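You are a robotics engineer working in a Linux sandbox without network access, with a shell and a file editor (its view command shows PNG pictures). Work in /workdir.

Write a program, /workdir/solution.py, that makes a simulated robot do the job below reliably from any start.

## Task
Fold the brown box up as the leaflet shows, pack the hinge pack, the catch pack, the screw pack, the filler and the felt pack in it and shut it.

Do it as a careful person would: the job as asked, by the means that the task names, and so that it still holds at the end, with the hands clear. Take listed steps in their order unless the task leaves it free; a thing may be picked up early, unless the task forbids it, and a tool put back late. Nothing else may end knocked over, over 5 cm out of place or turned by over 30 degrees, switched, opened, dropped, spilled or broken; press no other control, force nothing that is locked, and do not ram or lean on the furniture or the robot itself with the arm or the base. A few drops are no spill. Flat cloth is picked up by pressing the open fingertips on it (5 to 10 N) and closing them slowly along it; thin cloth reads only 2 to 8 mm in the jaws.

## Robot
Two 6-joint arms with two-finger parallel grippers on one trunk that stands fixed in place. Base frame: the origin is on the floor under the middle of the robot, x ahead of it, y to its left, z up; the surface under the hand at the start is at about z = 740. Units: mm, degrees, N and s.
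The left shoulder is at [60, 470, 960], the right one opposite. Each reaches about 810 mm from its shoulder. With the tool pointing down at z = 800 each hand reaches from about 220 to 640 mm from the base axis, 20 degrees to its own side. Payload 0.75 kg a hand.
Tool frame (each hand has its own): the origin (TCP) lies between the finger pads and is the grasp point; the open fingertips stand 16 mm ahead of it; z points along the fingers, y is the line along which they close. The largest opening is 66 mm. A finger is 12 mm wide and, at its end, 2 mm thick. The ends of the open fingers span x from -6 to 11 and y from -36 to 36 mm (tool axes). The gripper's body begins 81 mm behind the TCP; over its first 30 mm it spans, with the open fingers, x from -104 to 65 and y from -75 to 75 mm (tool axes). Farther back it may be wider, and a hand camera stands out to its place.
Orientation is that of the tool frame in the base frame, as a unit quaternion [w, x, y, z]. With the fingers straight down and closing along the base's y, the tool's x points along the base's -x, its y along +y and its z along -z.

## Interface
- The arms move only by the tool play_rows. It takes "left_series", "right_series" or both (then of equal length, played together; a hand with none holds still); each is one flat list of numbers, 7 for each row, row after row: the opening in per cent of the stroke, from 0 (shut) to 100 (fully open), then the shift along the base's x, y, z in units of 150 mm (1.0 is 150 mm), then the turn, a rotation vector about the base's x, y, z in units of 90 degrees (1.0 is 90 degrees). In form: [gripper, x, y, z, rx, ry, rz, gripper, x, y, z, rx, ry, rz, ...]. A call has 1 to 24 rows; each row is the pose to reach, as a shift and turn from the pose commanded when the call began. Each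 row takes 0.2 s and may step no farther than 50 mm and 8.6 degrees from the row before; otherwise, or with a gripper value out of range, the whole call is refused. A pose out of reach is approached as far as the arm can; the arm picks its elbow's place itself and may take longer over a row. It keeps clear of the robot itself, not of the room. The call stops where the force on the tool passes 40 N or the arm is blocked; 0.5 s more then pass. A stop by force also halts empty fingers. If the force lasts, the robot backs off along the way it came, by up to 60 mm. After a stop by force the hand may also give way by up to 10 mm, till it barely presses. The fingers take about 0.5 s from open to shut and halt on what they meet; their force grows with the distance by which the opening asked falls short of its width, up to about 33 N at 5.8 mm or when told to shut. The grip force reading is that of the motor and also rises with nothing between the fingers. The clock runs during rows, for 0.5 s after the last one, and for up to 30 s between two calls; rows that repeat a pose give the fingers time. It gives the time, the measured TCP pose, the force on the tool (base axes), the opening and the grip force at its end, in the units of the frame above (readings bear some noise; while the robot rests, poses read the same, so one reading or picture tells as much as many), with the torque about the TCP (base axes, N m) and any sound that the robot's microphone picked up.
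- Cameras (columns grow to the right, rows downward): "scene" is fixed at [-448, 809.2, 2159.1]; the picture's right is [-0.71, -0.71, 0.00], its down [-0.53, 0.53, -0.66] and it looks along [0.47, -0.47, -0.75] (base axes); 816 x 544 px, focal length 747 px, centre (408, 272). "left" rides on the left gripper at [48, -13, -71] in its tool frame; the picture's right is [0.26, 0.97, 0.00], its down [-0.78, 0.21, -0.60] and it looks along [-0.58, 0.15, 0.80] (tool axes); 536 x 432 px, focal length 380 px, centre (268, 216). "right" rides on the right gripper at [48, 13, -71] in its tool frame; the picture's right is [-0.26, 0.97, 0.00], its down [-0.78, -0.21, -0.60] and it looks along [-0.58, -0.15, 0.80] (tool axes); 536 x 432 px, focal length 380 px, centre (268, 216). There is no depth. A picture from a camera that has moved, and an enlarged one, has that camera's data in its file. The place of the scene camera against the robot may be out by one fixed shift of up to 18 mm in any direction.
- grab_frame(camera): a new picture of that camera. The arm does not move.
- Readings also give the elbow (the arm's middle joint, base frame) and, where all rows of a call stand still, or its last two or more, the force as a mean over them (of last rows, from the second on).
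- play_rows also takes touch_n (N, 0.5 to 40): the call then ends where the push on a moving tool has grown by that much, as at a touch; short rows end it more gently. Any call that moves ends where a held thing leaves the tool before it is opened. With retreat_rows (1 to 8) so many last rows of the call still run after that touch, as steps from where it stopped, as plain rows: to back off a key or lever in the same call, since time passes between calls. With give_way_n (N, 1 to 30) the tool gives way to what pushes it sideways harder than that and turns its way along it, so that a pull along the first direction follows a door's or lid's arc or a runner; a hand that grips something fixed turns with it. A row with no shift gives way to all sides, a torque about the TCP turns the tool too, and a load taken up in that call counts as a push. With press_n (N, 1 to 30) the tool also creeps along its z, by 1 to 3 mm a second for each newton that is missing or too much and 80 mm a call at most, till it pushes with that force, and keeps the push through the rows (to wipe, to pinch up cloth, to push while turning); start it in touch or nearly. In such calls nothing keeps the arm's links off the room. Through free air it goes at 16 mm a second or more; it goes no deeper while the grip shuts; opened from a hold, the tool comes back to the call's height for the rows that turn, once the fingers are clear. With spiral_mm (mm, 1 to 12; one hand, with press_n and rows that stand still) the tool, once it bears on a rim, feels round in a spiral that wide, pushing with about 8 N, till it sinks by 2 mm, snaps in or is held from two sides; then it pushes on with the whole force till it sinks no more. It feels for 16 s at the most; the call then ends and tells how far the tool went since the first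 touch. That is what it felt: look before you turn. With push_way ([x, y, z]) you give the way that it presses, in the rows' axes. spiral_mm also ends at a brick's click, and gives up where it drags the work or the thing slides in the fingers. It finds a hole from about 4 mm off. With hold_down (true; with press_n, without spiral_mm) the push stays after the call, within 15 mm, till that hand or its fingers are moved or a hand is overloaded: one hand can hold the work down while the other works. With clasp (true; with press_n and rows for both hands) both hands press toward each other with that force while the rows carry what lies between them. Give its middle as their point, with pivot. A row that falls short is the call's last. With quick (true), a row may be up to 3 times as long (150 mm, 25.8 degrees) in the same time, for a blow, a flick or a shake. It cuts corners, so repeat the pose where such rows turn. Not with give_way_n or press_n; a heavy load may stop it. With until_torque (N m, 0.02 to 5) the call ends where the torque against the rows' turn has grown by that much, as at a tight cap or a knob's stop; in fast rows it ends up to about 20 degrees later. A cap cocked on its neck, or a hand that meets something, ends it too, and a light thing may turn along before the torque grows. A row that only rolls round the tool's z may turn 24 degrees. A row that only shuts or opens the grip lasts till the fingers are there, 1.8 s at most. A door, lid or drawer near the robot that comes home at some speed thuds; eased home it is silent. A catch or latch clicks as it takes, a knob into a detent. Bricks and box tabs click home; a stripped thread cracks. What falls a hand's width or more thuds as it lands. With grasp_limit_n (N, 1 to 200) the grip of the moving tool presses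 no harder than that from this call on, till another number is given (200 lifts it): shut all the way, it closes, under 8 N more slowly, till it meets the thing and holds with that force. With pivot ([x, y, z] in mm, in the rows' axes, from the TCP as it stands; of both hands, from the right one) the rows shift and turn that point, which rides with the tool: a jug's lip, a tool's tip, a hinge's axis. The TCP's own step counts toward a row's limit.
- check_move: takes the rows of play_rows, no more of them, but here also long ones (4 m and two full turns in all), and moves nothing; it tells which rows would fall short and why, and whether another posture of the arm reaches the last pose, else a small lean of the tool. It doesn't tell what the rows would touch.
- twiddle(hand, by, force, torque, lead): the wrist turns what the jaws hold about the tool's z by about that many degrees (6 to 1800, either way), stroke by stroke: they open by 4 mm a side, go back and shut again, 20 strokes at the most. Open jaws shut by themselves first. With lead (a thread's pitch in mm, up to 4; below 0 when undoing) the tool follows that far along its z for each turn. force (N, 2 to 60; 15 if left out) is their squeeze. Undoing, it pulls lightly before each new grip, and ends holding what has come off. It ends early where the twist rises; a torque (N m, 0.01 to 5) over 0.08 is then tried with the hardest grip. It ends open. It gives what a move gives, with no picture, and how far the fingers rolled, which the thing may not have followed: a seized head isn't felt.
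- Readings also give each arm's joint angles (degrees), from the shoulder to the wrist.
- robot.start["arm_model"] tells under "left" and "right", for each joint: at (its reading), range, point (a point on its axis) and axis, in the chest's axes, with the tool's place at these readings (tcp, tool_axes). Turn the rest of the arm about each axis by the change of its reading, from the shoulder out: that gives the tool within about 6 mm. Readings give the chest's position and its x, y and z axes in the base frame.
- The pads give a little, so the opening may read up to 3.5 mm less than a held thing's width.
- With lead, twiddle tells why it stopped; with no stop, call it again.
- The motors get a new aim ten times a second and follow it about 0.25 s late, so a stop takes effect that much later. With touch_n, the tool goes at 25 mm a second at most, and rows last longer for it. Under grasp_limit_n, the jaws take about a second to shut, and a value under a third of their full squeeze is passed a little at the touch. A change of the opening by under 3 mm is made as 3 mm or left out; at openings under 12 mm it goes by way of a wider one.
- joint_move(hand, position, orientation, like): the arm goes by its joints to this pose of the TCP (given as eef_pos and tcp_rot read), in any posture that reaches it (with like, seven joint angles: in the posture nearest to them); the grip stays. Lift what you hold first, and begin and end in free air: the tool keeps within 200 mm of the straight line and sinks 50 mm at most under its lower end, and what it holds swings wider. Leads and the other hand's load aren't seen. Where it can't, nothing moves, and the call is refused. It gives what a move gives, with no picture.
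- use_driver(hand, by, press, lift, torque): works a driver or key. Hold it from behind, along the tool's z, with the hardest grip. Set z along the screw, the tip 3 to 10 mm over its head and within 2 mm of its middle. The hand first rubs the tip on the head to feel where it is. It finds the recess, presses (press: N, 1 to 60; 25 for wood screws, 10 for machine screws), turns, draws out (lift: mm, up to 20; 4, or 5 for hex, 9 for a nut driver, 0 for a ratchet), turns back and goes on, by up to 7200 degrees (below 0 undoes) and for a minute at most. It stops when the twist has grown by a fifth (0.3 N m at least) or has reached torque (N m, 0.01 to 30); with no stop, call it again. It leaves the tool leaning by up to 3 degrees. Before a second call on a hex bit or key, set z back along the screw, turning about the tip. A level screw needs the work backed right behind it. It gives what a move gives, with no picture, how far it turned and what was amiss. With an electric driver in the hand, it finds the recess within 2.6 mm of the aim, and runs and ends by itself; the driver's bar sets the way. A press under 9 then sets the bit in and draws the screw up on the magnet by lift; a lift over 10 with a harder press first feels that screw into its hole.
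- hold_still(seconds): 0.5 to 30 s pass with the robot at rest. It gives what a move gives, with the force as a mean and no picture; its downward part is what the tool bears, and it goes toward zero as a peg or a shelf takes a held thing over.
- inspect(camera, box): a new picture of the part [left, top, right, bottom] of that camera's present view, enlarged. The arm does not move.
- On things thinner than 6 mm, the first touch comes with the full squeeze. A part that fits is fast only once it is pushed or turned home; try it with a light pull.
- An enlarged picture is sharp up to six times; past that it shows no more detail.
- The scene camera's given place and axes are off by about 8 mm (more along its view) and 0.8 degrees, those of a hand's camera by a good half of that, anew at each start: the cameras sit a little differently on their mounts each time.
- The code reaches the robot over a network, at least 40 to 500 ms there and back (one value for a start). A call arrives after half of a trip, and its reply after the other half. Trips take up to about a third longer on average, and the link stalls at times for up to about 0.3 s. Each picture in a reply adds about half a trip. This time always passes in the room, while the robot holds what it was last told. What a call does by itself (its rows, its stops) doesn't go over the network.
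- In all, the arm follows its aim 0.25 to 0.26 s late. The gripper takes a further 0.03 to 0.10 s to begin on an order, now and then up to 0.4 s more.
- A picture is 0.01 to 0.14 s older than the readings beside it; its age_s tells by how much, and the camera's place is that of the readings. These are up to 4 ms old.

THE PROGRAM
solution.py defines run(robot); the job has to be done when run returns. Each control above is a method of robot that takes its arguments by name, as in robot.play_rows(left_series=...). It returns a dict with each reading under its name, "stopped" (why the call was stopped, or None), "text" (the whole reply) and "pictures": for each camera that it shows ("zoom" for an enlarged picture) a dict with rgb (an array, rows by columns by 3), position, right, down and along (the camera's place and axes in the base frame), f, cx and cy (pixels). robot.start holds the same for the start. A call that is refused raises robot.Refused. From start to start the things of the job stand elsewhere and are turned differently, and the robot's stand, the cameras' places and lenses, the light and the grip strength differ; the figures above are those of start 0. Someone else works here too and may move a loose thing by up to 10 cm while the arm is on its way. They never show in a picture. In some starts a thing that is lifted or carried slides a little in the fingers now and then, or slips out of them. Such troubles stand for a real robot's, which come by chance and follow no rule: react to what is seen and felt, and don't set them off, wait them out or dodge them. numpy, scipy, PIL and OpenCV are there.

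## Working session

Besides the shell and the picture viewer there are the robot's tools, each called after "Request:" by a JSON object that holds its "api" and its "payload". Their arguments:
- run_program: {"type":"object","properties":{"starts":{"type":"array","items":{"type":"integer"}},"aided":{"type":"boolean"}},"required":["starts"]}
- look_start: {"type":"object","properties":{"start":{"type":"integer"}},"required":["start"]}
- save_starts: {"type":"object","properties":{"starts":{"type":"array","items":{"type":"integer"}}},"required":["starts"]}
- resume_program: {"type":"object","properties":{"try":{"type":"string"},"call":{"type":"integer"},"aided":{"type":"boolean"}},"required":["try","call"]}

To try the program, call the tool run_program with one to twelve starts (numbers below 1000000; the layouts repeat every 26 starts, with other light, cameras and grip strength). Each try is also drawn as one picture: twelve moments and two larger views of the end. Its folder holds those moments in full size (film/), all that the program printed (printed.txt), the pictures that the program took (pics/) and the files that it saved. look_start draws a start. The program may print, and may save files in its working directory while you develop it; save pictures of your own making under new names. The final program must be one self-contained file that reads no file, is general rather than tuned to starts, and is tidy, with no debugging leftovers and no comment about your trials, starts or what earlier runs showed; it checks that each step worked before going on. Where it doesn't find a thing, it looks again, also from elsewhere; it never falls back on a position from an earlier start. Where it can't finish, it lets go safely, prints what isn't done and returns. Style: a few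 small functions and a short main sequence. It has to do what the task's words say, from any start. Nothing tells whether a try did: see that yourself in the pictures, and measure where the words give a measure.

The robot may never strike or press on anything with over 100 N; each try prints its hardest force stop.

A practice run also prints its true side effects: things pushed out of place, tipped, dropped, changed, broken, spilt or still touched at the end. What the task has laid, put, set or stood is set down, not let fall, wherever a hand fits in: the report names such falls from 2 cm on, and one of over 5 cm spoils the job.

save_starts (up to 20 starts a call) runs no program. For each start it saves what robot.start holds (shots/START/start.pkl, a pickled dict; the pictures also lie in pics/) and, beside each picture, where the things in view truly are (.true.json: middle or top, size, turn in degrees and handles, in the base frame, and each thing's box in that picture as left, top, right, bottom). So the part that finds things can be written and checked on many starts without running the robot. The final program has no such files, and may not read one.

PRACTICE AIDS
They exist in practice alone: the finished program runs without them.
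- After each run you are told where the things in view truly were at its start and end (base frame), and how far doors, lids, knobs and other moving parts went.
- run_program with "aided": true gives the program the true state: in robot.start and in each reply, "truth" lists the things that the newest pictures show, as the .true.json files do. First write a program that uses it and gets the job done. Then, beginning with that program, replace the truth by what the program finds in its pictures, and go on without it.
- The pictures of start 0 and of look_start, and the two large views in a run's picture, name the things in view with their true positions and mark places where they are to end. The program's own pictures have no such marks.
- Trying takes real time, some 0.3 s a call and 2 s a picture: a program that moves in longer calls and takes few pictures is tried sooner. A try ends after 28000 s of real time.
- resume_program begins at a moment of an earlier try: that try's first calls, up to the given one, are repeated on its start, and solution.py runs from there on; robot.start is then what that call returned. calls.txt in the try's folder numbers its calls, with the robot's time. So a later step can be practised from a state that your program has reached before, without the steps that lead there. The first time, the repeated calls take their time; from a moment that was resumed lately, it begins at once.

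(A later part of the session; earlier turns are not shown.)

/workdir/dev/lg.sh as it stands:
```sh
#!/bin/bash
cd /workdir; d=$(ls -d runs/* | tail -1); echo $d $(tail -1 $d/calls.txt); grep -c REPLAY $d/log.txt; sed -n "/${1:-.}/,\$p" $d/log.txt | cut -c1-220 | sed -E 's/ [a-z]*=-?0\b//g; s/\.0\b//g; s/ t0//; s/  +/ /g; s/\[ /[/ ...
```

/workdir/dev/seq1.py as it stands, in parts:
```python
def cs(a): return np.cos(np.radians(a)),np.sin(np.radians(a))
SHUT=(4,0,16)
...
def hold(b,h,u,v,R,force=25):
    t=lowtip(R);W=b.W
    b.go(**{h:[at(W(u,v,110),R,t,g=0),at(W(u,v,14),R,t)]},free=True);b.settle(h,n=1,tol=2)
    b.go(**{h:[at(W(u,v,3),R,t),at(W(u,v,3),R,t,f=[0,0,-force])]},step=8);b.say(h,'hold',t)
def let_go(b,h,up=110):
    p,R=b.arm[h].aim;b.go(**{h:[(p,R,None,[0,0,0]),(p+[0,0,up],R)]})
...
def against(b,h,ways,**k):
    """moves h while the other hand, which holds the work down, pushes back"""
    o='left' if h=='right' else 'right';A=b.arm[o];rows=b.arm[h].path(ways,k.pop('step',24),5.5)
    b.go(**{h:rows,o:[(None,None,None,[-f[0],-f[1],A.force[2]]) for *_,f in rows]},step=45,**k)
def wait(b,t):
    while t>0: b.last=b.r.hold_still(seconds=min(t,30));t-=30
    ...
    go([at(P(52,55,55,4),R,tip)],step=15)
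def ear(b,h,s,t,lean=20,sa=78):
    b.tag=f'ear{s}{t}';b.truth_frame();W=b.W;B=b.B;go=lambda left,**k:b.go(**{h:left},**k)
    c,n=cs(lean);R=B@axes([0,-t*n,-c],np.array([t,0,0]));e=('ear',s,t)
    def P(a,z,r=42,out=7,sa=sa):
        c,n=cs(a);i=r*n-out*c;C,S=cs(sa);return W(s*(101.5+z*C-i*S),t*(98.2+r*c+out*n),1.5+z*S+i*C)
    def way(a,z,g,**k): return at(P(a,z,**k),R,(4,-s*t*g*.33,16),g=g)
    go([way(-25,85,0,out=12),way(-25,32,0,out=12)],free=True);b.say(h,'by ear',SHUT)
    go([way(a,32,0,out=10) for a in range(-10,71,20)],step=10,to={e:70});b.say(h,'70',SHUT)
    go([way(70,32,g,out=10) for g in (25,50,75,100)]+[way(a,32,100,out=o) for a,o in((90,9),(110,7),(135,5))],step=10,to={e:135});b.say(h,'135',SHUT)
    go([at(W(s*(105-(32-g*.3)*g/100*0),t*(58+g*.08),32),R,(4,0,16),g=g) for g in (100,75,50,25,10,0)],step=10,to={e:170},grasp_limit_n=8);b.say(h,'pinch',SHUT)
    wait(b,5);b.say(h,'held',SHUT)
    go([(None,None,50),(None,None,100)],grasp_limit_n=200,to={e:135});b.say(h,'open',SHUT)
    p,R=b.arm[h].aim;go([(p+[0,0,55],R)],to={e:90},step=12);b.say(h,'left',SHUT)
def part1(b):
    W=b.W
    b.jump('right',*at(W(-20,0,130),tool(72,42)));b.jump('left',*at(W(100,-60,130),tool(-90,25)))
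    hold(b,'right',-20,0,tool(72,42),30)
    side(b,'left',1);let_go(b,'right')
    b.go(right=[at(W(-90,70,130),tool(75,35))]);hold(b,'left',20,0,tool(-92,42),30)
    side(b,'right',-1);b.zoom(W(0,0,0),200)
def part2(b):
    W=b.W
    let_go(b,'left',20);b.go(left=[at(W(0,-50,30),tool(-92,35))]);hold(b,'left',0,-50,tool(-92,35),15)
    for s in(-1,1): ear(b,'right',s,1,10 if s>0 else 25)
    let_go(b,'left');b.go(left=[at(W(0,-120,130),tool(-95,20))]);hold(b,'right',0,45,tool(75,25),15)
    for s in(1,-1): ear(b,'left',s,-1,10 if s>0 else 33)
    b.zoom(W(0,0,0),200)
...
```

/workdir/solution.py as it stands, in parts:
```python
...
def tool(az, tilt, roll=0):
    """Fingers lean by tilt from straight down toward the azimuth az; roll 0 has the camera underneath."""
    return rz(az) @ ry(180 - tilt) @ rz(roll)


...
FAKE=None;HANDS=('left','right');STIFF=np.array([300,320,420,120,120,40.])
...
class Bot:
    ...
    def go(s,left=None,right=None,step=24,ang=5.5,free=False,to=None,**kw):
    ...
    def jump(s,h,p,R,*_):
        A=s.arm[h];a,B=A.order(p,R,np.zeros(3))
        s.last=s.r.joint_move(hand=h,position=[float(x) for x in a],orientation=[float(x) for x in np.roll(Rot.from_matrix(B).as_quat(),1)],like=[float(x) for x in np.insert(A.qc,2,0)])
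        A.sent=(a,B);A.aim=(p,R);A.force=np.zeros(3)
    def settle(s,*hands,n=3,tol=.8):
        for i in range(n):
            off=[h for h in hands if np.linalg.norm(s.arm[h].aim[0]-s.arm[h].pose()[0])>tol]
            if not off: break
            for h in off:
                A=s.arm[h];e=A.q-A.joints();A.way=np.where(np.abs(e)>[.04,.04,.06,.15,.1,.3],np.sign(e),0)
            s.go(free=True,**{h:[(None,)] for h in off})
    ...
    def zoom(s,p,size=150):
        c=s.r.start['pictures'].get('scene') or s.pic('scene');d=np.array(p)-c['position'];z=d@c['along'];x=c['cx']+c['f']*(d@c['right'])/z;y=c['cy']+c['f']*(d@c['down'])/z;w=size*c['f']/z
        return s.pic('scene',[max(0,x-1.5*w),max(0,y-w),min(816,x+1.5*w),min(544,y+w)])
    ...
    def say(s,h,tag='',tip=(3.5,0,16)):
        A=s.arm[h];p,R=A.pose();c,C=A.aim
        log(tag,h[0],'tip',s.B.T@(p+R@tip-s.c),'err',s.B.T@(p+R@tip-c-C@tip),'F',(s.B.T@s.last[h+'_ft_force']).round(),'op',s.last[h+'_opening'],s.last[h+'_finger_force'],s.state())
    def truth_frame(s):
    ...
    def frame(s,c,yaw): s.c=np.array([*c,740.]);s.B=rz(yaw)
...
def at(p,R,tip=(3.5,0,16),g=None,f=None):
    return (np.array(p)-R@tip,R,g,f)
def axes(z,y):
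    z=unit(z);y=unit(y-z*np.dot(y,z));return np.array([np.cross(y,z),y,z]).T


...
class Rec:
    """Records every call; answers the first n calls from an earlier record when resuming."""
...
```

View /workdir/runs/020_start1/film.png

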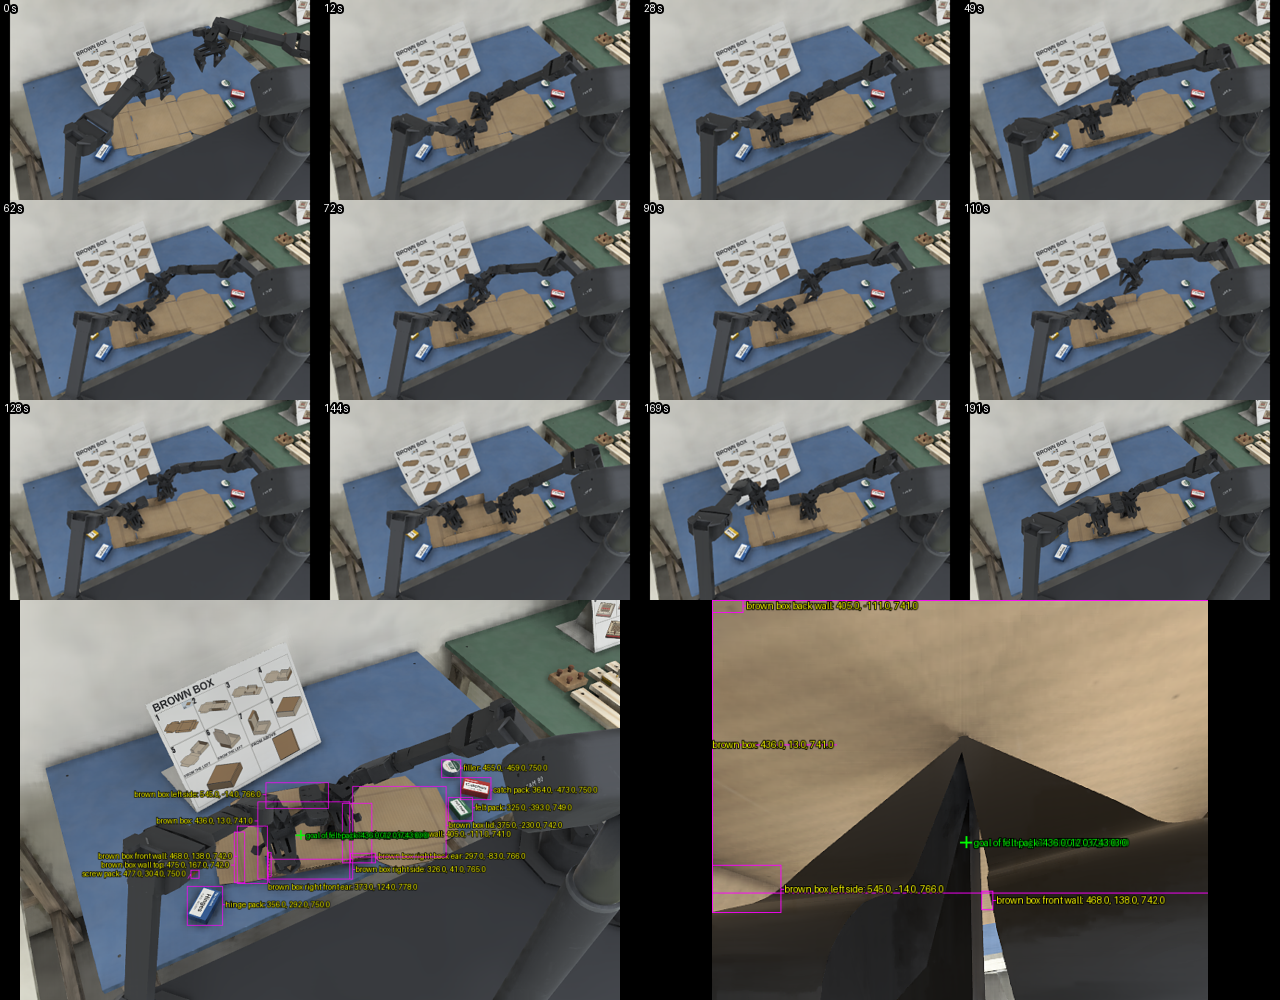

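```bash
cd /workdir
grep -n "" runs/020_start1/calls.txt | sed -n '50,66p'; cat dev/geom.py dev/fake.py dev/fk.sh dev/mk.sh
```

```text
50:50 86.7 s play_rows
51:51 89.8 s play_rows
52:52 92.6 s play_rows
53:53 103.3 s hold_still
54:54 106.1 s play_rows
55:55 107.8 s play_rows
56:56 107.9 s inspect
57:57 110.4 s play_rows
58:58 111.7 s play_rows
59:59 114.1 s play_rows
60:60 115.9 s play_rows
61:61 117.7 s play_rows
62:62 120.4 s play_rows
63:63 123.3 s play_rows
64:64 128.5 s play_rows
65:65 134.1 s hold_still
66:66 136.4 s play_rows
"""design-time clearance checks"""
from kin import *
exec(open('/workdir/dev/box.py').read())
from scipy.spatial import cKDTree
def boxpts(x,y,z,d=8):
    g=[np.linspace(a,b,max(2,int(abs(b-a)/d)+1)) for a,b in(x,y,z)];P=np.stack(np.meshgrid(*g,indexing='ij'),-1)
    m=np.ones(P.shape[:3],bool);m[1:-1,1:-1,1:-1]=0;return P[m]
def finger():
    P=[]
    for z in np.arange(16,-73,-3):
        x0=np.interp(z,[-72,-60,-55,16],[-19,-19,-26,-2]);x1=np.interp(z,[-72,-60,-50,-38,16],[20,20,29,24,10]);y0=np.interp(z,[-55,16],[6,0]);y1=np.interp(z,[-38,16],[24,2])
        P+=[(x,y,z) for x in np.linspace(x0,x1,5) for y in(y0,y1)]
    return np.array(P)
FING=finger()
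big=boxpts((-22,22),(-22,22),(-13,13))@ry(25).T+[-89,0,-114]
BODY={h:dict(rail=boxpts((-19,19),(-75,75),(-98,-72)),plate=boxpts((-38,30),(-25,25),(-132,-84)),big=np.r_[big,boxpts((-70,-38),(-10,10),(-130,-112))],cam=boxpts((44,64),(13*SIDE[h]-11,13*SIDE[h]+11),(-94,-71)),wrist=boxpts((-28,28),(-28,28),(-225,-132),12)) for h in SIDE}
def hand_parts(h,p,R,opening,q=None):
    d={k:v@R.T+p for k,v in BODY[h].items()}
    for s in(1,-1): d['f+' if s>0 else 'f-']=((FING+[0,opening/2,0])*[1,s,1])@R.T+p
    if q is not None:
        up=rz(SIDE[h]*q[0])@ry(q[1]);fo=up@ry(q[2]);d['fore']=boxpts((-22,22),(-32,32),(0,290),16)@fo.T+[60,-SIDE[h]*470,960]+up@[60,0,300]
    return d
def poly_dist(P,poly):
    a=np.array(poly,float);b=np.roll(a,-1,0);e=b-a;w=P[:,None,:2]-a;t=np.clip((w*e).sum(2)/(e*e).sum(1),0,1)
    d=np.linalg.norm(w-t[...,None]*e,axis=2).min(1);inside=(e[:,0]*w[...,1]-e[:,1]*w[...,0]>=0).all(1)
    return np.hypot(np.where(inside,0,d),P[:,2])-1.5
def box_clear(P,c,B,angles):
    P=(P-c)@B;return {n:poly_dist((P-t)@R,PANELS[n][3]).min() for n,(R,t) in panel_frames(angles).items()}
"""Kinematic stand-in for the robot: catches reach errors, near collisions and typos before a real try."""
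import sys,pickle,json,numpy as np
sys.path.insert(0,'/workdir/dev')
from geom import *
class Fake:
    class Refused(Exception): pass
    def __init__(s,n,g):
        s.start=pickle.load(open(f'/workdir/shots/{n}/start.pkl','rb'));s.start['truth']=json.load(open(f'/workdir/shots/{n}/pics/000_scene.true.json'))['things'];s.G=g;g['FAKE']=s
        s.P={h:(np.array(s.start[h+'_eef_pos']),Rot.from_quat(np.roll(s.start[h+'_tcp_rot'],-1)).as_matrix()) for h in SIDE};s.t=0;s.g={h:100 for h in SIDE};s.q={h:inverse(h,*s.P[h]) for h in SIDE};s.n=0;s.bot=None
    def reply(s):
        r=dict(s.start,text='clock',clock=s.t,pictures={});s.n+=1
        for h,(p,R) in s.P.items():
            r[h+'_eef_pos']=list(p);r[h+'_tcp_rot']=list(np.roll(Rot.from_matrix(R).as_quat(),1));r[h+'_joint angles']=list(np.insert(s.q[h],2,0));r[h+'_opening']=s.g[h]*.66
        return r
    def play_rows(s,left_series=None,right_series=None,**k):
        for h,x in(('left',left_series),('right',right_series)):
            if not x: continue
            x=np.reshape(x,(-1,7));p0,R0=s.P[h];assert len(x)<=24
            for r in x:
                p,R=p0+150*r[1:4],Rot.from_rotvec(r[4:]*np.pi/2).as_matrix()@R0;pp,RR=s.P[h]
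                assert np.linalg.norm(p-pp)<=50 and np.degrees(Rot.from_matrix(R@RR.T).magnitude())<=8.6,'row too long'
                q=nearest(h,p,R,s.q[h])
                if q is None or np.abs(q-s.q[h]).max()>25: print('JOINTS',s.n,h,s.q[h],q)
                s.P[h]=(p,R);s.g[h]=r[0];s.q[h]=s.q[h] if q is None else q
        s.t+=.2*len(left_series or right_series)/7+.7;return s.reply()
    def joint_move(s,hand,position,orientation,like=None):
        s.P[hand]=(np.array(position),Rot.from_quat(np.roll(orientation,-1)).as_matrix());s.q[hand]=nearest(hand,*s.P[hand],np.delete(like,2));s.t+=3;return s.reply()
    def hold_still(s,seconds): s.t+=seconds;return s.reply()
    def grab_frame(s,camera): return dict(truth=s.start['truth'],pictures={camera:s.start['pictures'][camera]})
    def inspect(s,camera,box): return s.grab_frame(camera)
    def check(s,b,rows,tag):
        """rows: per hand list of (p,R,g,f); prints the least clearances"""
        low={}
        def note(k,v): low[k]=min(low.get(k,1e9),v)
        n=max(map(len,rows.values()));q={h:b.arm[h].q for h in SIDE}
        for i in range(n):
            parts={}
            for h in SIDE:
                p,R,g,f=rows[h][i] if h in rows else (*b.arm[h].aim,b.arm[h].grip,0)
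                qq=nearest(h,p-b.arm[h].shift,R,q[h])
                if qq is None: print('UNREACHABLE',tag,h,p,inverse(h,p,R));continue
                q[h]=qq;parts[h]=hand_parts(h,p,R,g*.66,qq)
                if h in rows: note(h[0]+' joints',margin(qq));note(h[0]+' sing',abs(qq[4]))
                for k,P in parts[h].items():
                    if h in rows:
                        if k[0]!='f' or k=='fore': note(f'{h[0]} {k} table',P[:,2].min()-740)
                        note(f'{h[0]} {k} platform',np.hypot(np.maximum(P[:,0]-170,0),np.maximum(P[:,2]-833,0)).min()-10)
                    for A in ([b.angles] if i<n-1 else [b.angles,b.next_angles]) if i in(0,n-1) or b.angles==b.next_angles else []:
                        if i==n-1 and A is b.angles and b.angles!=b.next_angles: continue
                        for nme,d in box_clear(P,b.c,b.B,A).items():
                            if not(k in('f+','f-') and nme=='base'): note(f'{h[0]} {k} {nme}',d)
            if len(parts)==2:
                T=cKDTree(np.vstack(list(parts['left'].values())));note('hands',T.query(np.vstack(list(parts['right'].values())))[0].min()-15)
        bad={k:round(v) for k,v in low.items() if v<(3 if ' f+' in k or ' f-' in k else 8)}
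        if bad: print(s.n,tag,bad)
if __name__=='__main__':
    g={};exec(compile(open('/workdir/solution.py').read(),'solution.py','exec'),g);f=Fake(int(sys.argv[1]),g)
    import os;os.makedirs('/tmp/fk',exist_ok=True);os.chdir('/tmp/fk');g['run'](f);print('fake ok',f.t,f.n)
#!/bin/bash
# dry run; hides clearances that only involve fingers against card
cd /workdir/dev; python3 fake.py ${1:-1} 2>&1 | python3 -c "
import sys,re
for l in sys.stdin:
    m=re.sub(r'[\"\x27]. f[+-] (\([^)]*\)|front|top|inner|back|lid|flap)[\"\x27]: -?\d+,? ?','',l)
    if not m.strip().endswith('{}'): print(m,end='')
"
#!/bin/bash
cd /workdir/dev; for f in "$@"; do cat $f.py; echo; echo; done > ../solution.py
```

```bash
cd /workdir/dev; python3 - <<'E'
s=open('seq1.py').read()
head=s[:s.index('def ear(')]; p1=s[s.index('def part1'):s.index('def part2')]
open('seq1a.py','w').write(head+p1)
E
cat > seq2.py <<'E'
def ear(b,h,s,t,lean=20,sa=82,top=145):
    b.tag=f'ear{s}{t}';b.truth_frame();W=b.W;B=b.B;go=lambda left,**k:b.go(**{h:left},**k)
    c,n=cs(lean);R=B@axes([0,-t*n,-c],np.array([t,0,0]));e=('ear',s,t);C,S=cs(sa)
    def way(i,w,gap,z=35): return at(W(s*(101.5+z*C-i*S),t*(98.2+w),1.5+z*S+i*C),R,(4,-s*t*gap/2,16),g=gap/.66)
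    def sweep(a,r,gap=54): c,n=cs(a);return way(r*n-1.5*c-11.6,r*c+1.5*n+5.3,gap)
    def pinch(a,r=40,slack=0): c,n=cs(a);i=r*n-1.5*c;return way(i,r*c+1.5*n+6,i+3+slack)
    go([way(-26,54,54,85),way(-26,54,54)],free=True);b.say(h,'by ear',SHUT)
    go([sweep(*x) for x in((-10,50),(15,46),(30,43),(45,42))],step=8,to={e:45});b.say(h,'45',SHUT)
    go([sweep(*x) for x in((60,44),(75,48),(90,52))],step=8,to={e:90});b.say(h,'90',SHUT)
    go([pinch(100,40,10),pinch(110,40,6),pinch(120)],step=8,to={e:120});b.say(h,'120',SHUT)
    go([pinch(a) for a in(130,top)],step=8,to={e:top});b.say(h,'top',SHUT)
    wait(b,8);b.say(h,'held',SHUT)
    go([pinch(a) for a in(130,115)]+[pinch(100,40,3),pinch(85,40,8),pinch(72,40,12)],step=8,to={e:85});b.say(h,'back',SHUT)
    p,R=b.arm[h].aim;go([(p+[0,0,55],R)],step=15);b.say(h,'left',SHUT)
def part2(b):
    W=b.W
    let_go(b,'left',20);b.go(left=[at(W(0,-50,30),tool(-92,35))]);hold(b,'left',0,-50,tool(-92,35),20)
    for s in(-1,1): ear(b,'right',s,1,20 if s>0 else 25)
    let_go(b,'left');b.go(left=[at(W(0,-120,130),tool(-95,20))]);hold(b,'right',0,45,tool(75,35),25)
    for s in(1,-1): ear(b,'left',s,-1,20 if s>0 else 33)
    b.zoom(W(0,0,0),200)
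def front_lift(b,h='left'):
    b.tag='front';b.truth_frame();W=b.W;B=b.B;go=lambda left,**k:b.go(**{h:left},**k)
    def Rf(tilt): c,n=cs(tilt);return B@axes([0,n,-c],np.array([0,SY,0.]))
    R=Rf(25);tip=(4,-33*SY,16)
    P=lambda r,a,out=0: W(0,-(101.5+r*cs(a)[0]+out*cs(a)[1]),1.5+r*cs(a)[1]-out*cs(a)[0])
    def force(a,N,F): c,n=cs(a);return B@[0,N*c+F*n,-N*n+F*c]
    b.jump(h,*at(W(0,-222,110),R,tip))
    go([at(W(0,-222,90),R,tip,g=100),at(W(0,-222,10),R,tip)],free=True);b.settle(h);b.say(h,'over',tip)
    go([at(W(0,-221,1),R,tip,f=[0,0,-2])],step=4);b.say(h,'table',tip);N=8
    against(b,h,[at(W(0,-213.5,1),R,tip,f=force(0,2,-2)),at(W(0,-213.5,1),R,tip,f=force(0,N,-1))],step=4);b.say(h,'edge',tip)
    for A in ((3,6,9),(12,15),(18,21),(24,27),(31,35)):
        against(b,h,[at(P(112,a,1),Rf(25+a/2),tip,f=force(a,N,min(2.5,a/4))) for a in A],to={'front':A[-1]});b.say(h,f'lift {A}',tip)
    against(b,h,[at(P(112,22,1),Rf(42),tip,f=force(22,3,1)),at(P(122,14),Rf(42),tip,f=[0,0,0])],to={'front':14},step=6);b.say(h,'off',tip)
    b.zoom(W(0,-100,0),150)
SY=1
def run(robot):
    b=Bot(Rec(robot,None if FAKE else '020_start1',56),1);b.frame((407,13),169.56)
    part1(b);part2(b);front_lift(b)
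E
./mk.sh kin box base3 rec seq1a seq2; ./fk.sh 1; sed -i 's/^SY=1/SY=-1/' ../solution.py; ./fk.sh 1 | tail -12
```

```text
26 side-1 {'r joints': 8}
57 ear11 {'r rail platform': 7, 'r cam platform': 4, 'r f+ platform': -10}
58 ear11 {'r rail platform': 8, 'r cam platform': 8, 'r f+ platform': -10, }
UNREACHABLE ear-1-1 left [598.9 137.9 837.7] [ 21.9  69.8  20.6  32.5  83.4 -80.5]
UNREACHABLE ear-1-1 left [596.6 138.3 821.1] [ 22.   68.4  26.5  32.9  79.6 -82.9]
UNREACHABLE ear-1-1 left [594.3 138.7 804.6] [ 22.   68.2  30.1  33.2  76.7 -84.8]
UNREACHABLE ear-1-1 left [592.  139.1 788.1] [ 22.1  68.5  32.7  33.6  74.3 -86.4]
Traceback (most recent call last):
  File "/workdir/dev/fake.py", line 58, in <module>
    import os;os.makedirs('/tmp/fk',exist_ok=True);os.chdir('/tmp/fk');g['run'](f);print('fake ok',f.t,f.n)
                                                                       ~~~~~~~~^^^
  File "solution.py", line 343, in run
    part1(b);part2(b);front_lift(b)
             ~~~~~^^^
  File "solution.py", line 324, in part2
    for s in(1,-1): ear(b,'left',s,-1,20 if s>0 else 33)
                    ~~~^^^^^^^^^^^^^^^^^^^^^^^^^^^^^^^^^
  File "solution.py", line 311, in ear
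    go([way(-26,54,54,85),way(-26,54,54)],free=True);b.say(h,'by ear',SHUT)
    ~~^^^^^^^^^^^^^^^^^^^^^^^^^^^^^^^^^^^^^^^^^^^^^^
  File "solution.py", line 306, in <lambda>
    b.tag=f'ear{s}{t}';b.truth_frame();W=b.W;B=b.B;go=lambda left,**k:b.go(**{h:left},**k)
                                                                      ~~~~^^^^^^^^^^^^^^^^
  File "solution.py", line 169, in go
    new={h:s.arm[h].order(P[h][i][0],P[h][i][1],P[h][i][3]) for h in P}
           ~~~~~~~~~~~~~~^^^^^^^^^^^^^^^^^^^^^^^^^^^^^^^^^^
  File "solution.py", line 137, in order
    if q is None: raise RuntimeError(f'reach {s.h} {p} {inverse(s.h,p-s.shift,R)}')
                  ^^^^^^^^^^^^^^^^^^^^^^^^^^^^^^^^^^^^^^^^^^^^^^^^^^^^^^^^^^^^^^^^^
RuntimeError: reach left [598.9 137.9 837.7] None
    go([way(-26,54,54,85),way(-26,54,54)],free=True);b.say(h,'by ear',SHUT)
    ~~^^^^^^^^^^^^^^^^^^^^^^^^^^^^^^^^^^^^^^^^^^^^^^
  File "solution.py", line 306, in <lambda>
    b.tag=f'ear{s}{t}';b.truth_frame();W=b.W;B=b.B;go=lambda left,**k:b.go(**{h:left},**k)
                                                                      ~~~~^^^^^^^^^^^^^^^^
  File "solution.py", line 169, in go
    new={h:s.arm[h].order(P[h][i][0],P[h][i][1],P[h][i][3]) for h in P}
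           ~~~~~~~~~~~~~~^^^^^^^^^^^^^^^^^^^^^^^^^^^^^^^^^^
  File "solution.py", line 137, in order
    if q is None: raise RuntimeError(f'reach {s.h} {p} {inverse(s.h,p-s.shift,R)}')
                  ^^^^^^^^^^^^^^^^^^^^^^^^^^^^^^^^^^^^^^^^^^^^^^^^^^^^^^^^^^^^^^^^^
RuntimeError: reach left [598.9 137.9 837.7] None
```

```bash
cd /workdir/dev; python3 - <<'E'
s=open('seq2.py').read()
s=s.replace("def sweep(a,r,gap=54): c,n=cs(a);return way(r*n-1.5*c-11.6,r*c+1.5*n+5.3,gap)","def sweep(a,r): c,n=cs(a);i=r*n-1.5*c-11.6;return way(i,r*c+1.5*n+5.3,max(0,i+14))")
s=s.replace("go([way(-26,54,54,85),way(-26,54,54)]","go([way(-24,54,0,75),way(-24,54,0)]")
open('seq2.py','w').write(s)
E
./mk.sh kin box base3 rec seq1a seq2; ./fk.sh 1; sed -i 's/^SY=1/SY=-1/' ../solution.py; ./fk.sh 1 | tail -12
```

```text
26 side-1 {'r joints': 8}
57 ear11 {'r rail platform': 7}
58 ear11 {'r rail platform': 8, }
fake ok 216.60000000000002 95
26 side-1 {'r joints': 8}
57 ear11 {'r rail platform': 7}
58 ear11 {'r rail platform': 8, }
fake ok 216.60000000000002 95
```

```bash
cd /workdir/dev; ./mk.sh kin box base3 rec seq1a seq2
```

```text
(no output)
```

Request:
{"api": "resume_program", "payload": {"try": "020_start1", "call": 56, "aided": true}}

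```text
start 1: the program ran to its end; ended at 235 s after 56 calls; force stops 0; side effects: fit box is still touched; picture: runs/021_start1/film.png
truly, at the start (base frame, mm): brown box middle [407.0, 13.0, 741.0], turned 170.0 degrees; hinge pack middle [354.0, 287.0, 750.0], turned 129.0 degrees; brown box inside top [407.0, 12.0, 743.0], turned 170.0 degrees; catch pack middle [364.0, -473.0, 750.0], turned -135.0 degrees; screw pack middle [477.0, 304.0, 750.0], turned -156.0 degrees; filler middle [455.0, -459.0, 750.0], turned 169.0 degrees; felt pack middle [325.0, -393.0, 749.0], turned 177.0 degrees; brown box lid middle [361.0, -234.0, 741.0], turned to 0.0 degrees (shut 90.0, open 0.0); brown box right side middle [281.0, 37.0, 741.0], turned to 0.0 degrees (shut 90.0, open 0.0); brown box right lid wing middle [245.0, -216.0, 741.0], turned to 0.0 degrees (shut 90.0, open 0.0); brown box right front ear middle [304.0, 162.0, 741.0], turned to -0.0 degrees (shut 90.0, open 0.0); brown box back wall middle [384.0, -113.0, 741.0], turned to -0.0 degrees (shut 90.0, open 0.0); brown box lid flap middle [340.0, -350.0, 741.0], turned to 0.0 degrees (shut 90.0, open 0.0); brown box left lid wing middle [477.0, -259.0, 741.0], turned to 0.0 degrees (shut 90.0, open 0.0); brown box right back ear middle [258.0, -89.0, 741.0], turned to 0.0 degrees (shut 90.0, open 0.0); brown box front wall middle [430.0, 139.0, 741.0], turned to -0.0 degrees (shut 90.0, open 0.0)
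truly, at the end (base frame, mm): brown box middle [418.0, 15.0, 741.0], turned 173.0 degrees; hinge pack middle [354.0, 287.0, 750.0], turned 129.0 degrees; brown box inside top [418.0, 14.0, 743.0], turned 173.0 degrees; catch pack middle [364.0, -473.0, 750.0], turned -135.0 degrees; filler middle [455.0, -459.0, 750.0], turned 169.0 degrees; felt pack middle [325.0, -393.0, 749.0], turned 177.0 degrees; brown box inner wall middle [440.0, 202.0, 743.0], turned to 1.2 degrees (shut 90.0, open 0.0); brown box wall top middle [436.0, 172.0, 742.0], turned to 1.1 degrees (shut 90.0, open 0.0); brown box back wall middle [403.0, -112.0, 741.0], turned to 0.1 degrees (shut 90.0, open 0.0); brown box right back ear middle [328.0, -76.0, 774.0], turned to 84.9 degrees (shut 90.0, open 0.0); brown box front wall middle [433.0, 143.0, 742.0], turned to 0.2 degrees (shut 90.0, open 0.0); brown box right side middle [311.0, 28.0, 767.0], turned to 76.9 degrees (shut 90.0, open 0.0); brown box left side middle [527.0, 3.0, 767.0], turned to 72.0 degrees (shut 90.0, open 0.0); brown box right front ear middle [351.0, 124.0, 774.0], turned to 85.9 degrees (shut 90.0, open 0.0); brown box left front ear middle [511.0, 107.0, 776.0], turned to 82.3 degrees (shut 90.0, open 0.0); brown box lid middle [389.0, -234.0, 742.0], turned to -0.1 degrees (shut 90.0, open 0.0)
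truly, parts that move: brown box lid turns from 90 (shut) to 0 (open) degrees: 0 at the start, -0.1 to 0 on the way, -0.1 at the end; brown box right side turns from 90 (shut) to 0 (open) degrees: 0 at the start, 0 to 85 on the way, 76.9 at the end; brown box right lid wing turns from 90 (shut) to 0 (open) degrees: 0 at the start, 0 to 0 on the way, 0 at the end; brown box right front ear turns from 90 (shut) to 0 (open) degrees: -0 at the start, -0 to 145.3 on the way, 85.9 at the end; brown box back wall turns from 90 (shut) to 0 (open) degrees: -0 at the start, -0 to 0.1 on the way, 0.1 at the end; brown box lid flap turns from 90 (shut) to 0 (open) degrees: 0 at the start, 0 to 0 on the way, 0 at the end; brown box left lid wing turns from 90 (shut) to 0 (open) degrees: 0 at the start, 0 to 0 on the way, 0 at the end; brown box right back ear turns from 90 (shut) to 0 (open) degrees: 0 at the start, 0 to 144 on the way, 84.9 at the end
```

```bash
cd /workdir; dev/lg.sh "by ear"
```

```text
runs/021_start1 112 234.9 s inspect
0
by ear r tip [-130.7 152.4 34.7] err [-0.6 0.2 1.9] F [-1. -0. 1.] op 0 26.1 [410, 12, 741] 169 rs=77.4 ls=71.6
45 r tip [-112.3 135.5 44.6] err [-7.3 1.3 6.1] F [2. 4. 3.] op 30.9 0.1 [410, 12, 741] 169 lbe=32 ls=79.6 rs=77.4
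90 r tip [-94.5 107.5 42.2] err [-0.9 2.5 0.4] F [4. 5. 0.] op 54.6 0 [410, 12, 741] 169 lbe=86.7 ls=72.7 rs=77.4
120 r tip [-101.5 98.9 41. ] err [-11. 13.4 -0.1] F [2. 13. 3.] op 38.9 1 [412, 13, 741] 170 lbe=97.8 ls=72 rs=77.4
top r tip [-112.8 88.7 41.7] err [-16.8 16.4 2.2] F [1. 18. 6.] op 27.9 1.9 [417, 15, 741] 173 lbe=104.2 ls=76.5 rs=77.3
held r tip [-113.9 87.7 41.8] err [-17.9 15.4 2.3] F [-1. 14. 6.] op 27.9 1.7 [418, 15, 741] 173 lbe=104.5 ls=76.7 rs=77.3
back r tip [-95.9 117.2 45.1] err [-0.5 -0.8 3.7] F [-4. -3. -2.] op 50.8 0 [418, 15, 741] 173 lbe=60.9 rs=77.3 ls=71.8
left r tip [-95.7 118.4 99.6] err [-0.3 0.4 3.2] F [1. 0. -3.] op 50.8 0 [418, 15, 741] 173 lbe=60.9 rs=77.3 ls=71.8
by ear r tip [130.5 152.1 36.2] err [0.3 -0.1 3.4] F [-1. -1. 1.] op 0 26.1 [418, 15, 741] 173 rs=77.3 ls=71.8
45 r tip [104.2 135.7 40.5] err [-0.8 1.4 2. ] F [2. 6. 1.] op 30.9 0 [418, 15, 741] 173 rbe=40.6 rs=82.3 ls=71.8
90 r tip [93.4 106.7 43.2] err [-0.2 1.7 1.4] F [1. 4. 1.] op 54 0 [418, 15, 741] 173 rbe=88.3 rs=81.3 ls=71.8
120 r tip [90.6 86.9 41.8] err [0.1 1.5 0.7] F [2. 4. 0.] op 38 0.5 [418, 15, 741] 173 rbe=118 rs=82.5 ls=71.8
top r tip [95.3 74.5 40.5] err [-0.7 2.2 1. ] F [2. 5. 0.] op 27.3 0.4 [418, 15, 741] 173 rbe=142.4 rs=83.2 ls=71.8
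held r tip [95.1 72.9 41. ] err [-0.9 0.6 1.5] F [1. 3. 1.] op 27.3 0.7 [418, 15, 741] 173 rbe=144 rs=83.2 ls=71.8
back r tip [93.9 114.6 49.5] err [-1.6 -3.4 8.1] F [-1. -3. -2.] op 53.8 0 [418, 15, 741] 173 rbe=85 rs=77.5 ls=71.8
left r tip [94.5 118. 102.5] err [-1. 0. 6.1] F [-0. 0. -2.] op 53.8 0 [418, 15, 741] 173 rbe=85 rs=77.5 ls=71.8
hold r tip [-0.2 44.9 3.3] err [-0.2 -0.1 0.3] F [-0. 4. 19.] op 0 24.6 [418, 15, 741] 173 rbe=85 lbe=60.8 rs=77.5 ls=71.8
by ear l tip [129.9 -152.6 35.8] err [-0.3 -0.4 3. ] F [2. -1. 1.] op 0 25.3 [418, 15, 741] 173 rbe=85 lbe=60.8 rs=77.5 ls=71.8
45 l tip [102.2 -134.9 41.9] err [-2.8 -0.6 3.4] F [2. -4. 2.] op 30.9 0.6 [418, 15, 741] 173 rfe=42.4 rbe=85 lbe=60.8 rs=83.3 ls=71.8
90 l tip [92.9 -104.8 43.7] err [-0.6 0.2 1.9] F [3. -3. -0.] op 54.8 0.1 [418, 15, 741] 173 rfe=91.9 rbe=85 lbe=60.8 rs=77.9 ls=71.8
120 l tip [90.5 -86.1 43. ] err [-0. -0.6 2. ] F [3. -2. 1.] op 38.9 0.6 [418, 15, 741] 173 rfe=119.9 rs=82.1 rbe=85 lbe=60.8 ls=71.8
top l tip [93.2 -72.1 41.6] err [-2.8 0.2 2.1] F [3. -4. 2.] op 27.5 0.4 [418, 15, 741] 173 rfe=144.3 rs=84.8 rbe=85 lbe=60.8 ls=71.8
held l tip [93. -70.4 41.2] err [-3. 1.8 1.7] F [1. -1. 2.] op 27.5 1.1 [418, 15, 741] 173 rfe=145.3 rs=85 rbe=85 lbe=60.8 ls=71.8
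back l tip [96.1 -118.7 42.1] err [0.6 -0.7 0.7] F [-3. 2. -3.] op 50.8 0 [418, 15, 741] 173 rfe=86 rbe=85 lbe=60.8 rs=76.9 ls=71.8
left l tip [94.8 -115.9 99.5] err [-0.6 2. 3.1] F [-1. -0. -2.] op 50.8 0 [418, 15, 741] 173 rfe=86 rbe=85 lbe=60.8 rs=76.9 ls=71.8
by ear l tip [-129.2 -153.1 30.8] err [0.9 -0.9 -2.1] F [-0. 1. 1.] op 0 24.1 [418, 15, 741] 173 rbe=85 lbe=60.8 rs=76.9 ls=71.8
45 l tip [-105.4 -140.3 34.1] err [-0.4 -6.1 -4.4] F [-6. 0. -1.] op 30.9 0 [418, 15, 741] 173 lfe=37.9 rbe=85 lbe=60.8 rs=76.9 ls=78.1
90 l tip [-96. -107. 41.5] err [-2.4 -2. -0.3] F [4. -2. 1.] op 54.8 0 [418, 15, 741] 173 lfe=88.2 rbe=85 lbe=60.8 ls=72.5 rs=76.9
120 l tip [-96.3 -89.2 45. ] err [-5.8 -3.7 3.9] F [4. -4. 0.] op 39.1 0.6 [418, 15, 741] 173 lfe=115.9 rbe=85 ls=75.8 lbe=60.7 rs=76.9
top l tip [-99.1 -74.9 43.1] err [-3.1 -2.6 3.6] F [5. -4. 2.] op 27.1 0.3 [418, 15, 741] 173 lfe=143.4 ls=79.4 rbe=85 lbe=60.7 rs=76.9
held l tip [-98.8 -73.4 42.4] err [-2.8 -1.1 2.9] F [-1. -2. 2.] op 27.3 0.5 [418, 15, 741] 173 lfe=144.1 ls=79.5 rbe=85 lbe=60.7 rs=76.9
back l tip [-89.5 -119.9 34. ] err [5.9 -1.9 -7.4] F [-2. 0. -1.] op 53.8 0.1 [418, 15, 741] 173 lfe=82.3 rbe=85 lbe=60.7 rs=76.9 ls=72
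left l tip [-95.6 -117.9 94.1] err [-0.2 0.1 -2.3] F [0. 0. -2.] op 53.8 0 [418, 15, 741] 173 lfe=82.3 rbe=85 lbe=60.7 rs=76.9 ls=72
over l tip [0.7 -220.8 11. ] err [0.7 1.2 1. ] F [-3. 1. -1.] op 65.7 0 [418, 15, 741] 173 rbe=85 lbe=60.7 rs=76.9 ls=72 rfe=85.9
table l tip [1.8 -222.6 1.5] err [1.8 -1.6 0.5] F [6. -3. 8.] op 65.7 0 [418, 15, 741] 173 rbe=84.9 lbe=60.7 rs=76.9 ls=72 rfe=85.9
edge l tip [0.7 -212.5 1.7] err [0.7 1. 0.7] F [3. -5. 5.] op 65.9 0.6 [418, 15, 741] 173 rbe=84.9 lbe=60.7 rfe=85.9 rs=76.9 ls=72
lift (3, 6, 9) l tip [3.5 -206.9 21.5] err [3.5 5.4 3.4] F [-3. 1. -3.] op 65.7 0.1 [418, 15, 741] 173 iw=1.2 wt=1.1 rbe=84.9 lbe=60.7 rfe=85.9 rs=76.9 ls=72
lift (12, 15) l tip [3.7 -203.1 31.8] err [3.7 6.8 2.2] F [-4. 1. -2.] op 65.7 0.2 [418, 15, 741] 173 iw=1.2 wt=1.1 rbe=84.9 lbe=60.7 rfe=85.9 rs=76.9 ls=72
lift (18, 21) l tip [5.2 -200.3 42.1] err [5.2 6.1 1.4] F [-4. 0. -2.] op 65.7 0.1 [418, 15, 741] 173 iw=1.2 wt=1.1 rbe=84.9 lbe=60.7 rfe=85.9 rs=76.9 ls=72
lift (24, 27) l tip [5. -195.8 52.3] err [5. 5.9 0.9] F [-3. 1. -2.] op 65.7 0 [418, 15, 741] 173 iw=1.2 wt=1.1 rbe=84.9 lbe=60.7 rs=76.9 rfe=85.9 ls=72
lift (31, 35) l tip [6. -189.2 64.6] err [6. 4.6 -0.3] F [-3. 1. -3.] op 65.7 0.1 [418, 15, 741] 173 iw=1.2 rbe=84.9 wt=1.1 lbe=60.7 rs=76.9 ls=72 rfe=85.9
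off l tip [1.7 -219.1 31.4] err [1.7 0.7 0.4] F [-0. 0. 1.] op 65.7 0 [418, 15, 741] 173 iw=1.2 wt=1.1 rbe=84.9 lbe=60.7 rs=76.9 ls=72 rfe=85.9
```

```bash
cd /workdir; python3 - <<'E'
import json,glob
for n in range(0,20,3):
    out=set()
    for f in glob.glob(f'shots/{n}/pics/*.true.json'):
        for t in json.load(open(f))['things']:
            if 'now' in t and abs(t['now'])>.15: out.add((t['name'],t['now'],tuple(t.get('centre',()))))
    print(n,out)
E
ls runs/021_start1/pics | tail -4; python3 - <<'E'
import pickle
f=open('/workdir/runs/021_start1/rec.pkl','rb');s=pickle.load(f);i=0
while 1:
    try: n,k,r=pickle.load(f)
    except EOFError: break
    i+=1
    if i>=100:
        T={t['name']:t for t in r.get('truth') or []}
        print(i,n,[(k[10:],t['now'],t.get('centre')) for k,t in T.items() if k[10:] in('inner wall','wall top','front wall')])
E
```

```text
0 set()
3 set()
6 set()
9 set()
12 set()
15 set()
18 set()
127_zoom.json
127_zoom.png
143_zoom.json
143_zoom.png
100 play_rows [('inner wall', -0.0, [440.0, 201.0, 742.0]), ('wall top', -0.0, [436.0, 172.0, 742.0]), ('front wall', 0.0, [433.0, 142.0, 742.0])]
101 play_rows [('inner wall', -0.0, [440.0, 201.0, 742.0]), ('wall top', -0.0, [436.0, 172.0, 742.0]), ('front wall', 0.0, [433.0, 142.0, 742.0])]
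102 play_rows [('inner wall', -0.0, [440.0, 201.0, 742.0]), ('wall top', -0.0, [436.0, 172.0, 742.0]), ('front wall', 0.0, [433.0, 142.0, 742.0])]
103 play_rows [('inner wall', -0.0, [440.0, 201.0, 742.0]), ('wall top', -0.0, [436.0, 172.0, 742.0]), ('front wall', 0.0, [433.0, 143.0, 742.0])]
104 play_rows [('inner wall', -0.0, [440.0, 201.0, 742.0]), ('wall top', -0.0, [436.0, 172.0, 742.0]), ('front wall', 0.0, [433.0, 143.0, 742.0])]
105 play_rows [('inner wall', -0.0, [440.0, 201.0, 742.0]), ('wall top', -0.0, [436.0, 172.0, 742.0]), ('front wall', 0.0, [433.0, 143.0, 742.0])]
106 play_rows [('inner wall', 1.2, [440.0, 201.0, 743.0]), ('wall top', 1.1, [436.0, 172.0, 742.0]), ('front wall', 0.2, [433.0, 143.0, 742.0])]
107 play_rows [('inner wall', 1.2, [440.0, 201.0, 743.0]), ('wall top', 1.1, [436.0, 172.0, 742.0]), ('front wall', 0.2, [433.0, 143.0, 742.0])]
108 play_rows [('inner wall', 1.2, [440.0, 201.0, 743.0]), ('wall top', 1.1, [436.0, 172.0, 742.0]), ('front wall', 0.2, [433.0, 143.0, 742.0])]
109 play_rows [('inner wall', 1.2, [440.0, 201.0, 743.0]), ('wall top', 1.1, [436.0, 172.0, 742.0]), ('front wall', 0.2, [433.0, 143.0, 742.0])]
110 play_rows [('inner wall', 1.2, [440.0, 201.0, 743.0]), ('wall top', 1.1, [436.0, 172.0, 742.0]), ('front wall', 0.2, [433.0, 143.0, 742.0])]
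111 play_rows [('inner wall', 1.2, [440.0, 202.0, 743.0]), ('wall top', 1.1, [436.0, 172.0, 742.0]), ('front wall', 0.2, [433.0, 143.0, 742.0])]
112 inspect [('inner wall', 1.2, [440.0, 202.0, 743.0]), ('wall top', 1.1, [436.0, 172.0, 742.0]), ('front wall', 0.2, [433.0, 143.0, 742.0])]
```

```bash
cd /workdir/dev; python3 - <<'E'
s=open('seq2.py').read()
s=s[:s.index('SY=1')]
open('seq2a.py','w').write(s)
E
cat > seq3.py <<'E'
SY=1
def Rf(b,tilt): c,n=cs(tilt);return b.B@axes([0,n,-c],np.array([0,SY,0.]))
def front2(b,h='left'):
    b.tag='front2';b.truth_frame();W=b.W;B=b.B;go=lambda left,**k:b.go(**{h:left},**k)
    R=Rf(b,25);tip=(4,-33*SY,16)
    go([at(W(0,-222,8),R,tip)],free=True,step=10);b.settle(h)
    go([at(W(0,-221,1),R,tip,f=[0,0,-2])],step=4);b.say(h,'table',tip);N=7
    F=lambda y,z:B@[0,y,z]
    against(b,h,[at(W(0,-213,1),R,tip,f=F(2,-2)),at(W(0,-213,1),R,tip,f=F(N,-1))],step=4);b.say(h,'edge',tip)
    for v,z,t in((-212,10,27),(-210,20,31),(-206,32,37),(-199,45,44),(-190,58,50)):
        against(b,h,[at(W(0,v,z),Rf(b,t),tip,f=F(N-z/20,2))],step=5);b.say(h,f'lift {z}',tip)
    b.zoom(W(0,-100,0),150)
    against(b,h,[at(W(0,-203,38),Rf(b,45),tip,f=F(2,1)),at(W(0,-222,22),Rf(b,45),tip,f=[0,0,0])],to={'front':14},step=6);b.say(h,'off',tip)
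    b.zoom(W(0,-100,0),150)
def run(robot):
    b=Bot(Rec(robot,None if FAKE else '021_start1',112),1);b.frame((407,13),169.56)
    part1(b);part2(b);front_lift(b);front2(b)
E
./mk.sh kin box base3 rec seq1a seq2a seq3; ./fk.sh 1
```

```text
26 side-1 {'r joints': 8}
57 ear11 {'r rail platform': 7}
58 ear11 {'r rail platform': 8, }
fake ok 230.10000000000002 104
```

Request:
{"api": "resume_program", "payload": {"try": "021_start1", "call": 112, "aided": true}}

```text
start 1: the program ran to its end; ended at 252 s after 14 calls; force stops 0; side effects: fit box is still touched; picture: runs/022_start1/film.png
truly, at the start (base frame, mm): brown box middle [407.0, 13.0, 741.0], turned 170.0 degrees; hinge pack middle [354.0, 287.0, 750.0], turned 129.0 degrees; brown box inside top [407.0, 12.0, 743.0], turned 170.0 degrees; catch pack middle [364.0, -473.0, 750.0], turned -135.0 degrees; screw pack middle [477.0, 304.0, 750.0], turned -156.0 degrees; filler middle [455.0, -459.0, 750.0], turned 169.0 degrees; felt pack middle [325.0, -393.0, 749.0], turned 177.0 degrees; brown box lid middle [361.0, -234.0, 741.0], turned to 0.0 degrees (shut 90.0, open 0.0); brown box right side middle [281.0, 37.0, 741.0], turned to 0.0 degrees (shut 90.0, open 0.0); brown box right lid wing middle [245.0, -216.0, 741.0], turned to 0.0 degrees (shut 90.0, open 0.0); brown box right front ear middle [304.0, 162.0, 741.0], turned to -0.0 degrees (shut 90.0, open 0.0); brown box back wall middle [384.0, -113.0, 741.0], turned to -0.0 degrees (shut 90.0, open 0.0); brown box lid flap middle [340.0, -350.0, 741.0], turned to 0.0 degrees (shut 90.0, open 0.0); brown box left lid wing middle [477.0, -259.0, 741.0], turned to 0.0 degrees (shut 90.0, open 0.0); brown box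 right back ear middle [258.0, -89.0, 741.0], turned to 0.0 degrees (shut 90.0, open 0.0); brown box front wall middle [430.0, 139.0, 741.0], turned to -0.0 degrees (shut 90.0, open 0.0)
truly, at the end (base frame, mm): brown box middle [418.0, 16.0, 741.0], turned 173.0 degrees; hinge pack middle [354.0, 287.0, 750.0], turned 129.0 degrees; brown box inside top [418.0, 14.0, 743.0], turned 173.0 degrees; catch pack middle [364.0, -473.0, 750.0], turned -135.0 degrees; screw pack middle [477.0, 304.0, 750.0], turned -156.0 degrees; filler middle [455.0, -459.0, 750.0], turned 169.0 degrees; felt pack middle [325.0, -393.0, 749.0], turned 177.0 degrees; brown box inner wall middle [439.0, 201.0, 755.0], turned to 1.0 degrees (shut 90.0, open 0.0); brown box wall top middle [436.0, 172.0, 750.0], turned to 0.9 degrees (shut 90.0, open 0.0); brown box back wall middle [403.0, -112.0, 741.0], turned to 0.1 degrees (shut 90.0, open 0.0); brown box front wall middle [433.0, 143.0, 745.0], turned to 8.4 degrees (shut 90.0, open 0.0); brown box right back ear middle [328.0, -75.0, 774.0], turned to 84.9 degrees (shut 90.0, open 0.0); brown box right side middle [311.0, 28.0, 767.0], turned to 76.9 degrees (shut 90.0, open 0.0); brown box left side middle [527.0, 3.0, 767.0], turned to 71.9 degrees (shut 90.0, open 0.0); brown box right front ear middle [351.0, 124.0, 774.0], turned to 85.9 degrees (shut 90.0, open 0.0); brown box left front ear middle [511.0, 108.0, 776.0], turned to 82.3 degrees (shut 90.0, open 0.0)
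truly, parts that move: brown box lid turns from 90 (shut) to 0 (open) degrees: 0 at the start, 0 to 0 on the way, 0 at the end; brown box right side turns from 90 (shut) to 0 (open) degrees: 0 at the start, 0 to 85 on the way, 76.9 at the end; brown box right lid wing turns from 90 (shut) to 0 (open) degrees: 0 at the start, 0 to 0 on the way, 0 at the end; brown box right front ear turns from 90 (shut) to 0 (open) degrees: -0 at the start, -0 to 145.3 on the way, 85.9 at the end; brown box back wall turns from 90 (shut) to 0 (open) degrees: -0 at the start, -0 to 0.1 on the way, 0.1 at the end; brown box lid flap turns from 90 (shut) to 0 (open) degrees: 0 at the start, 0 to 0 on the way, 0 at the end; brown box left lid wing turns from 90 (shut) to 0 (open) degrees: 0 at the start, 0 to 0 on the way, 0 at the end; brown box right back ear turns from 90 (shut) to 0 (open) degrees: 0 at the start, 0 to 144 on the way, 84.9 at the end
```

```bash
cd /workdir; dev/lg.sh "lift (31"
```

```text
runs/022_start1 126 252.0 s inspect
0
lift (31, 35) l tip [6. -189.2 64.6] err [6. 4.6 -0.3] F [-3. 1. -3.] op 65.7 0.1 [418, 15, 741] 173 iw=1.2 rbe=84.9 wt=1.1 lbe=60.7 rs=76.9 ls=72 rfe=85.9
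off l tip [1.7 -219.1 31.4] err [1.7 0.7 0.4] F [-0. 0. 1.] op 65.7 0 [418, 15, 741] 173 iw=1.2 wt=1.1 rbe=84.9 lbe=60.7 rs=76.9 ls=72 rfe=85.9
table l tip [1.4 -222.4 1.6] err [1.4 -1.4 0.6] F [3. -3. 4.] op 65.7 0.1 [418, 15, 741] 173 iw=1.2 wt=1.1 rbe=84.9 lbe=60.7 rs=76.9 ls=71.9 rfe=85.9
edge l tip [0.9 -213.4 1.7] err [0.9 -0.4 0.7] F [3. -5. 6.] op 65.9 0.4 [418, 16, 741] 173 iw=1.2 wt=1.1 rbe=84.9 lbe=60.6 rs=76.9 rfe=85.9 ls=71.9
lift 10 l tip [2. -211.2 11.5] err [2. 0.8 1.5] F [-4. -2. -2.] op 65.9 0.7 [418, 16, 741] 173 iw=1.8 wt=2.2 fw=4.6 rbe=84.9 lbe=60.6 rfe=85.9 rs=76.9 ls=71.9
lift 20 l tip [2. -209.7 21.3] err [2. 0.3 1.3] F [-3. -3. -3.] op 65.9 0.3 [418, 16, 741] 173 iw=3.8 wt=4.4 fw=7.5 rbe=84.9 lbe=60.6 rs=76.9 rfe=85.9 ls=71.9
lift 32 l tip [2.1 -205.9 33.3] err [2.1 0.1 1.3] F [-3. -2. -2.] op 65.9 1.2 [418, 16, 741] 173 iw=6 wt=6.9 fw=11.7 rbe=84.9 lbe=60.6 rs=76.9 rfe=85.9 ls=71.9
lift 45 l tip [1.4 -198.8 46.7] err [1.4 0.2 1.7] F [-3. -2. -3.] op 65.9 0.9 [418, 16, 741] 173 iw=8.2 wt=9.3 fw=17.5 rbe=84.9 lbe=60.6 rs=76.9 ls=71.9 rfe=85.9
lift 58 l tip [2.2 -189.5 60.4] err [2.2 0.5 2.4] F [-3. -1. -2.] op 65.9 0.7 [418, 16, 741] 173 iw=8 wt=9.1 rbe=84.9 fw=26.4 lbe=60.6 rs=76.9 ls=71.9 rfe=85.9
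off l tip [2.5 -220.5 23.9] err [2.5 1.5 1.9] F [-1. -0. 2.] op 65.7 0 [418, 16, 741] 173 iw=1.9 fw=8.4 rbe=84.9 lbe=60.6 rs=76.9 ls=71.9 rfe=85.9
```

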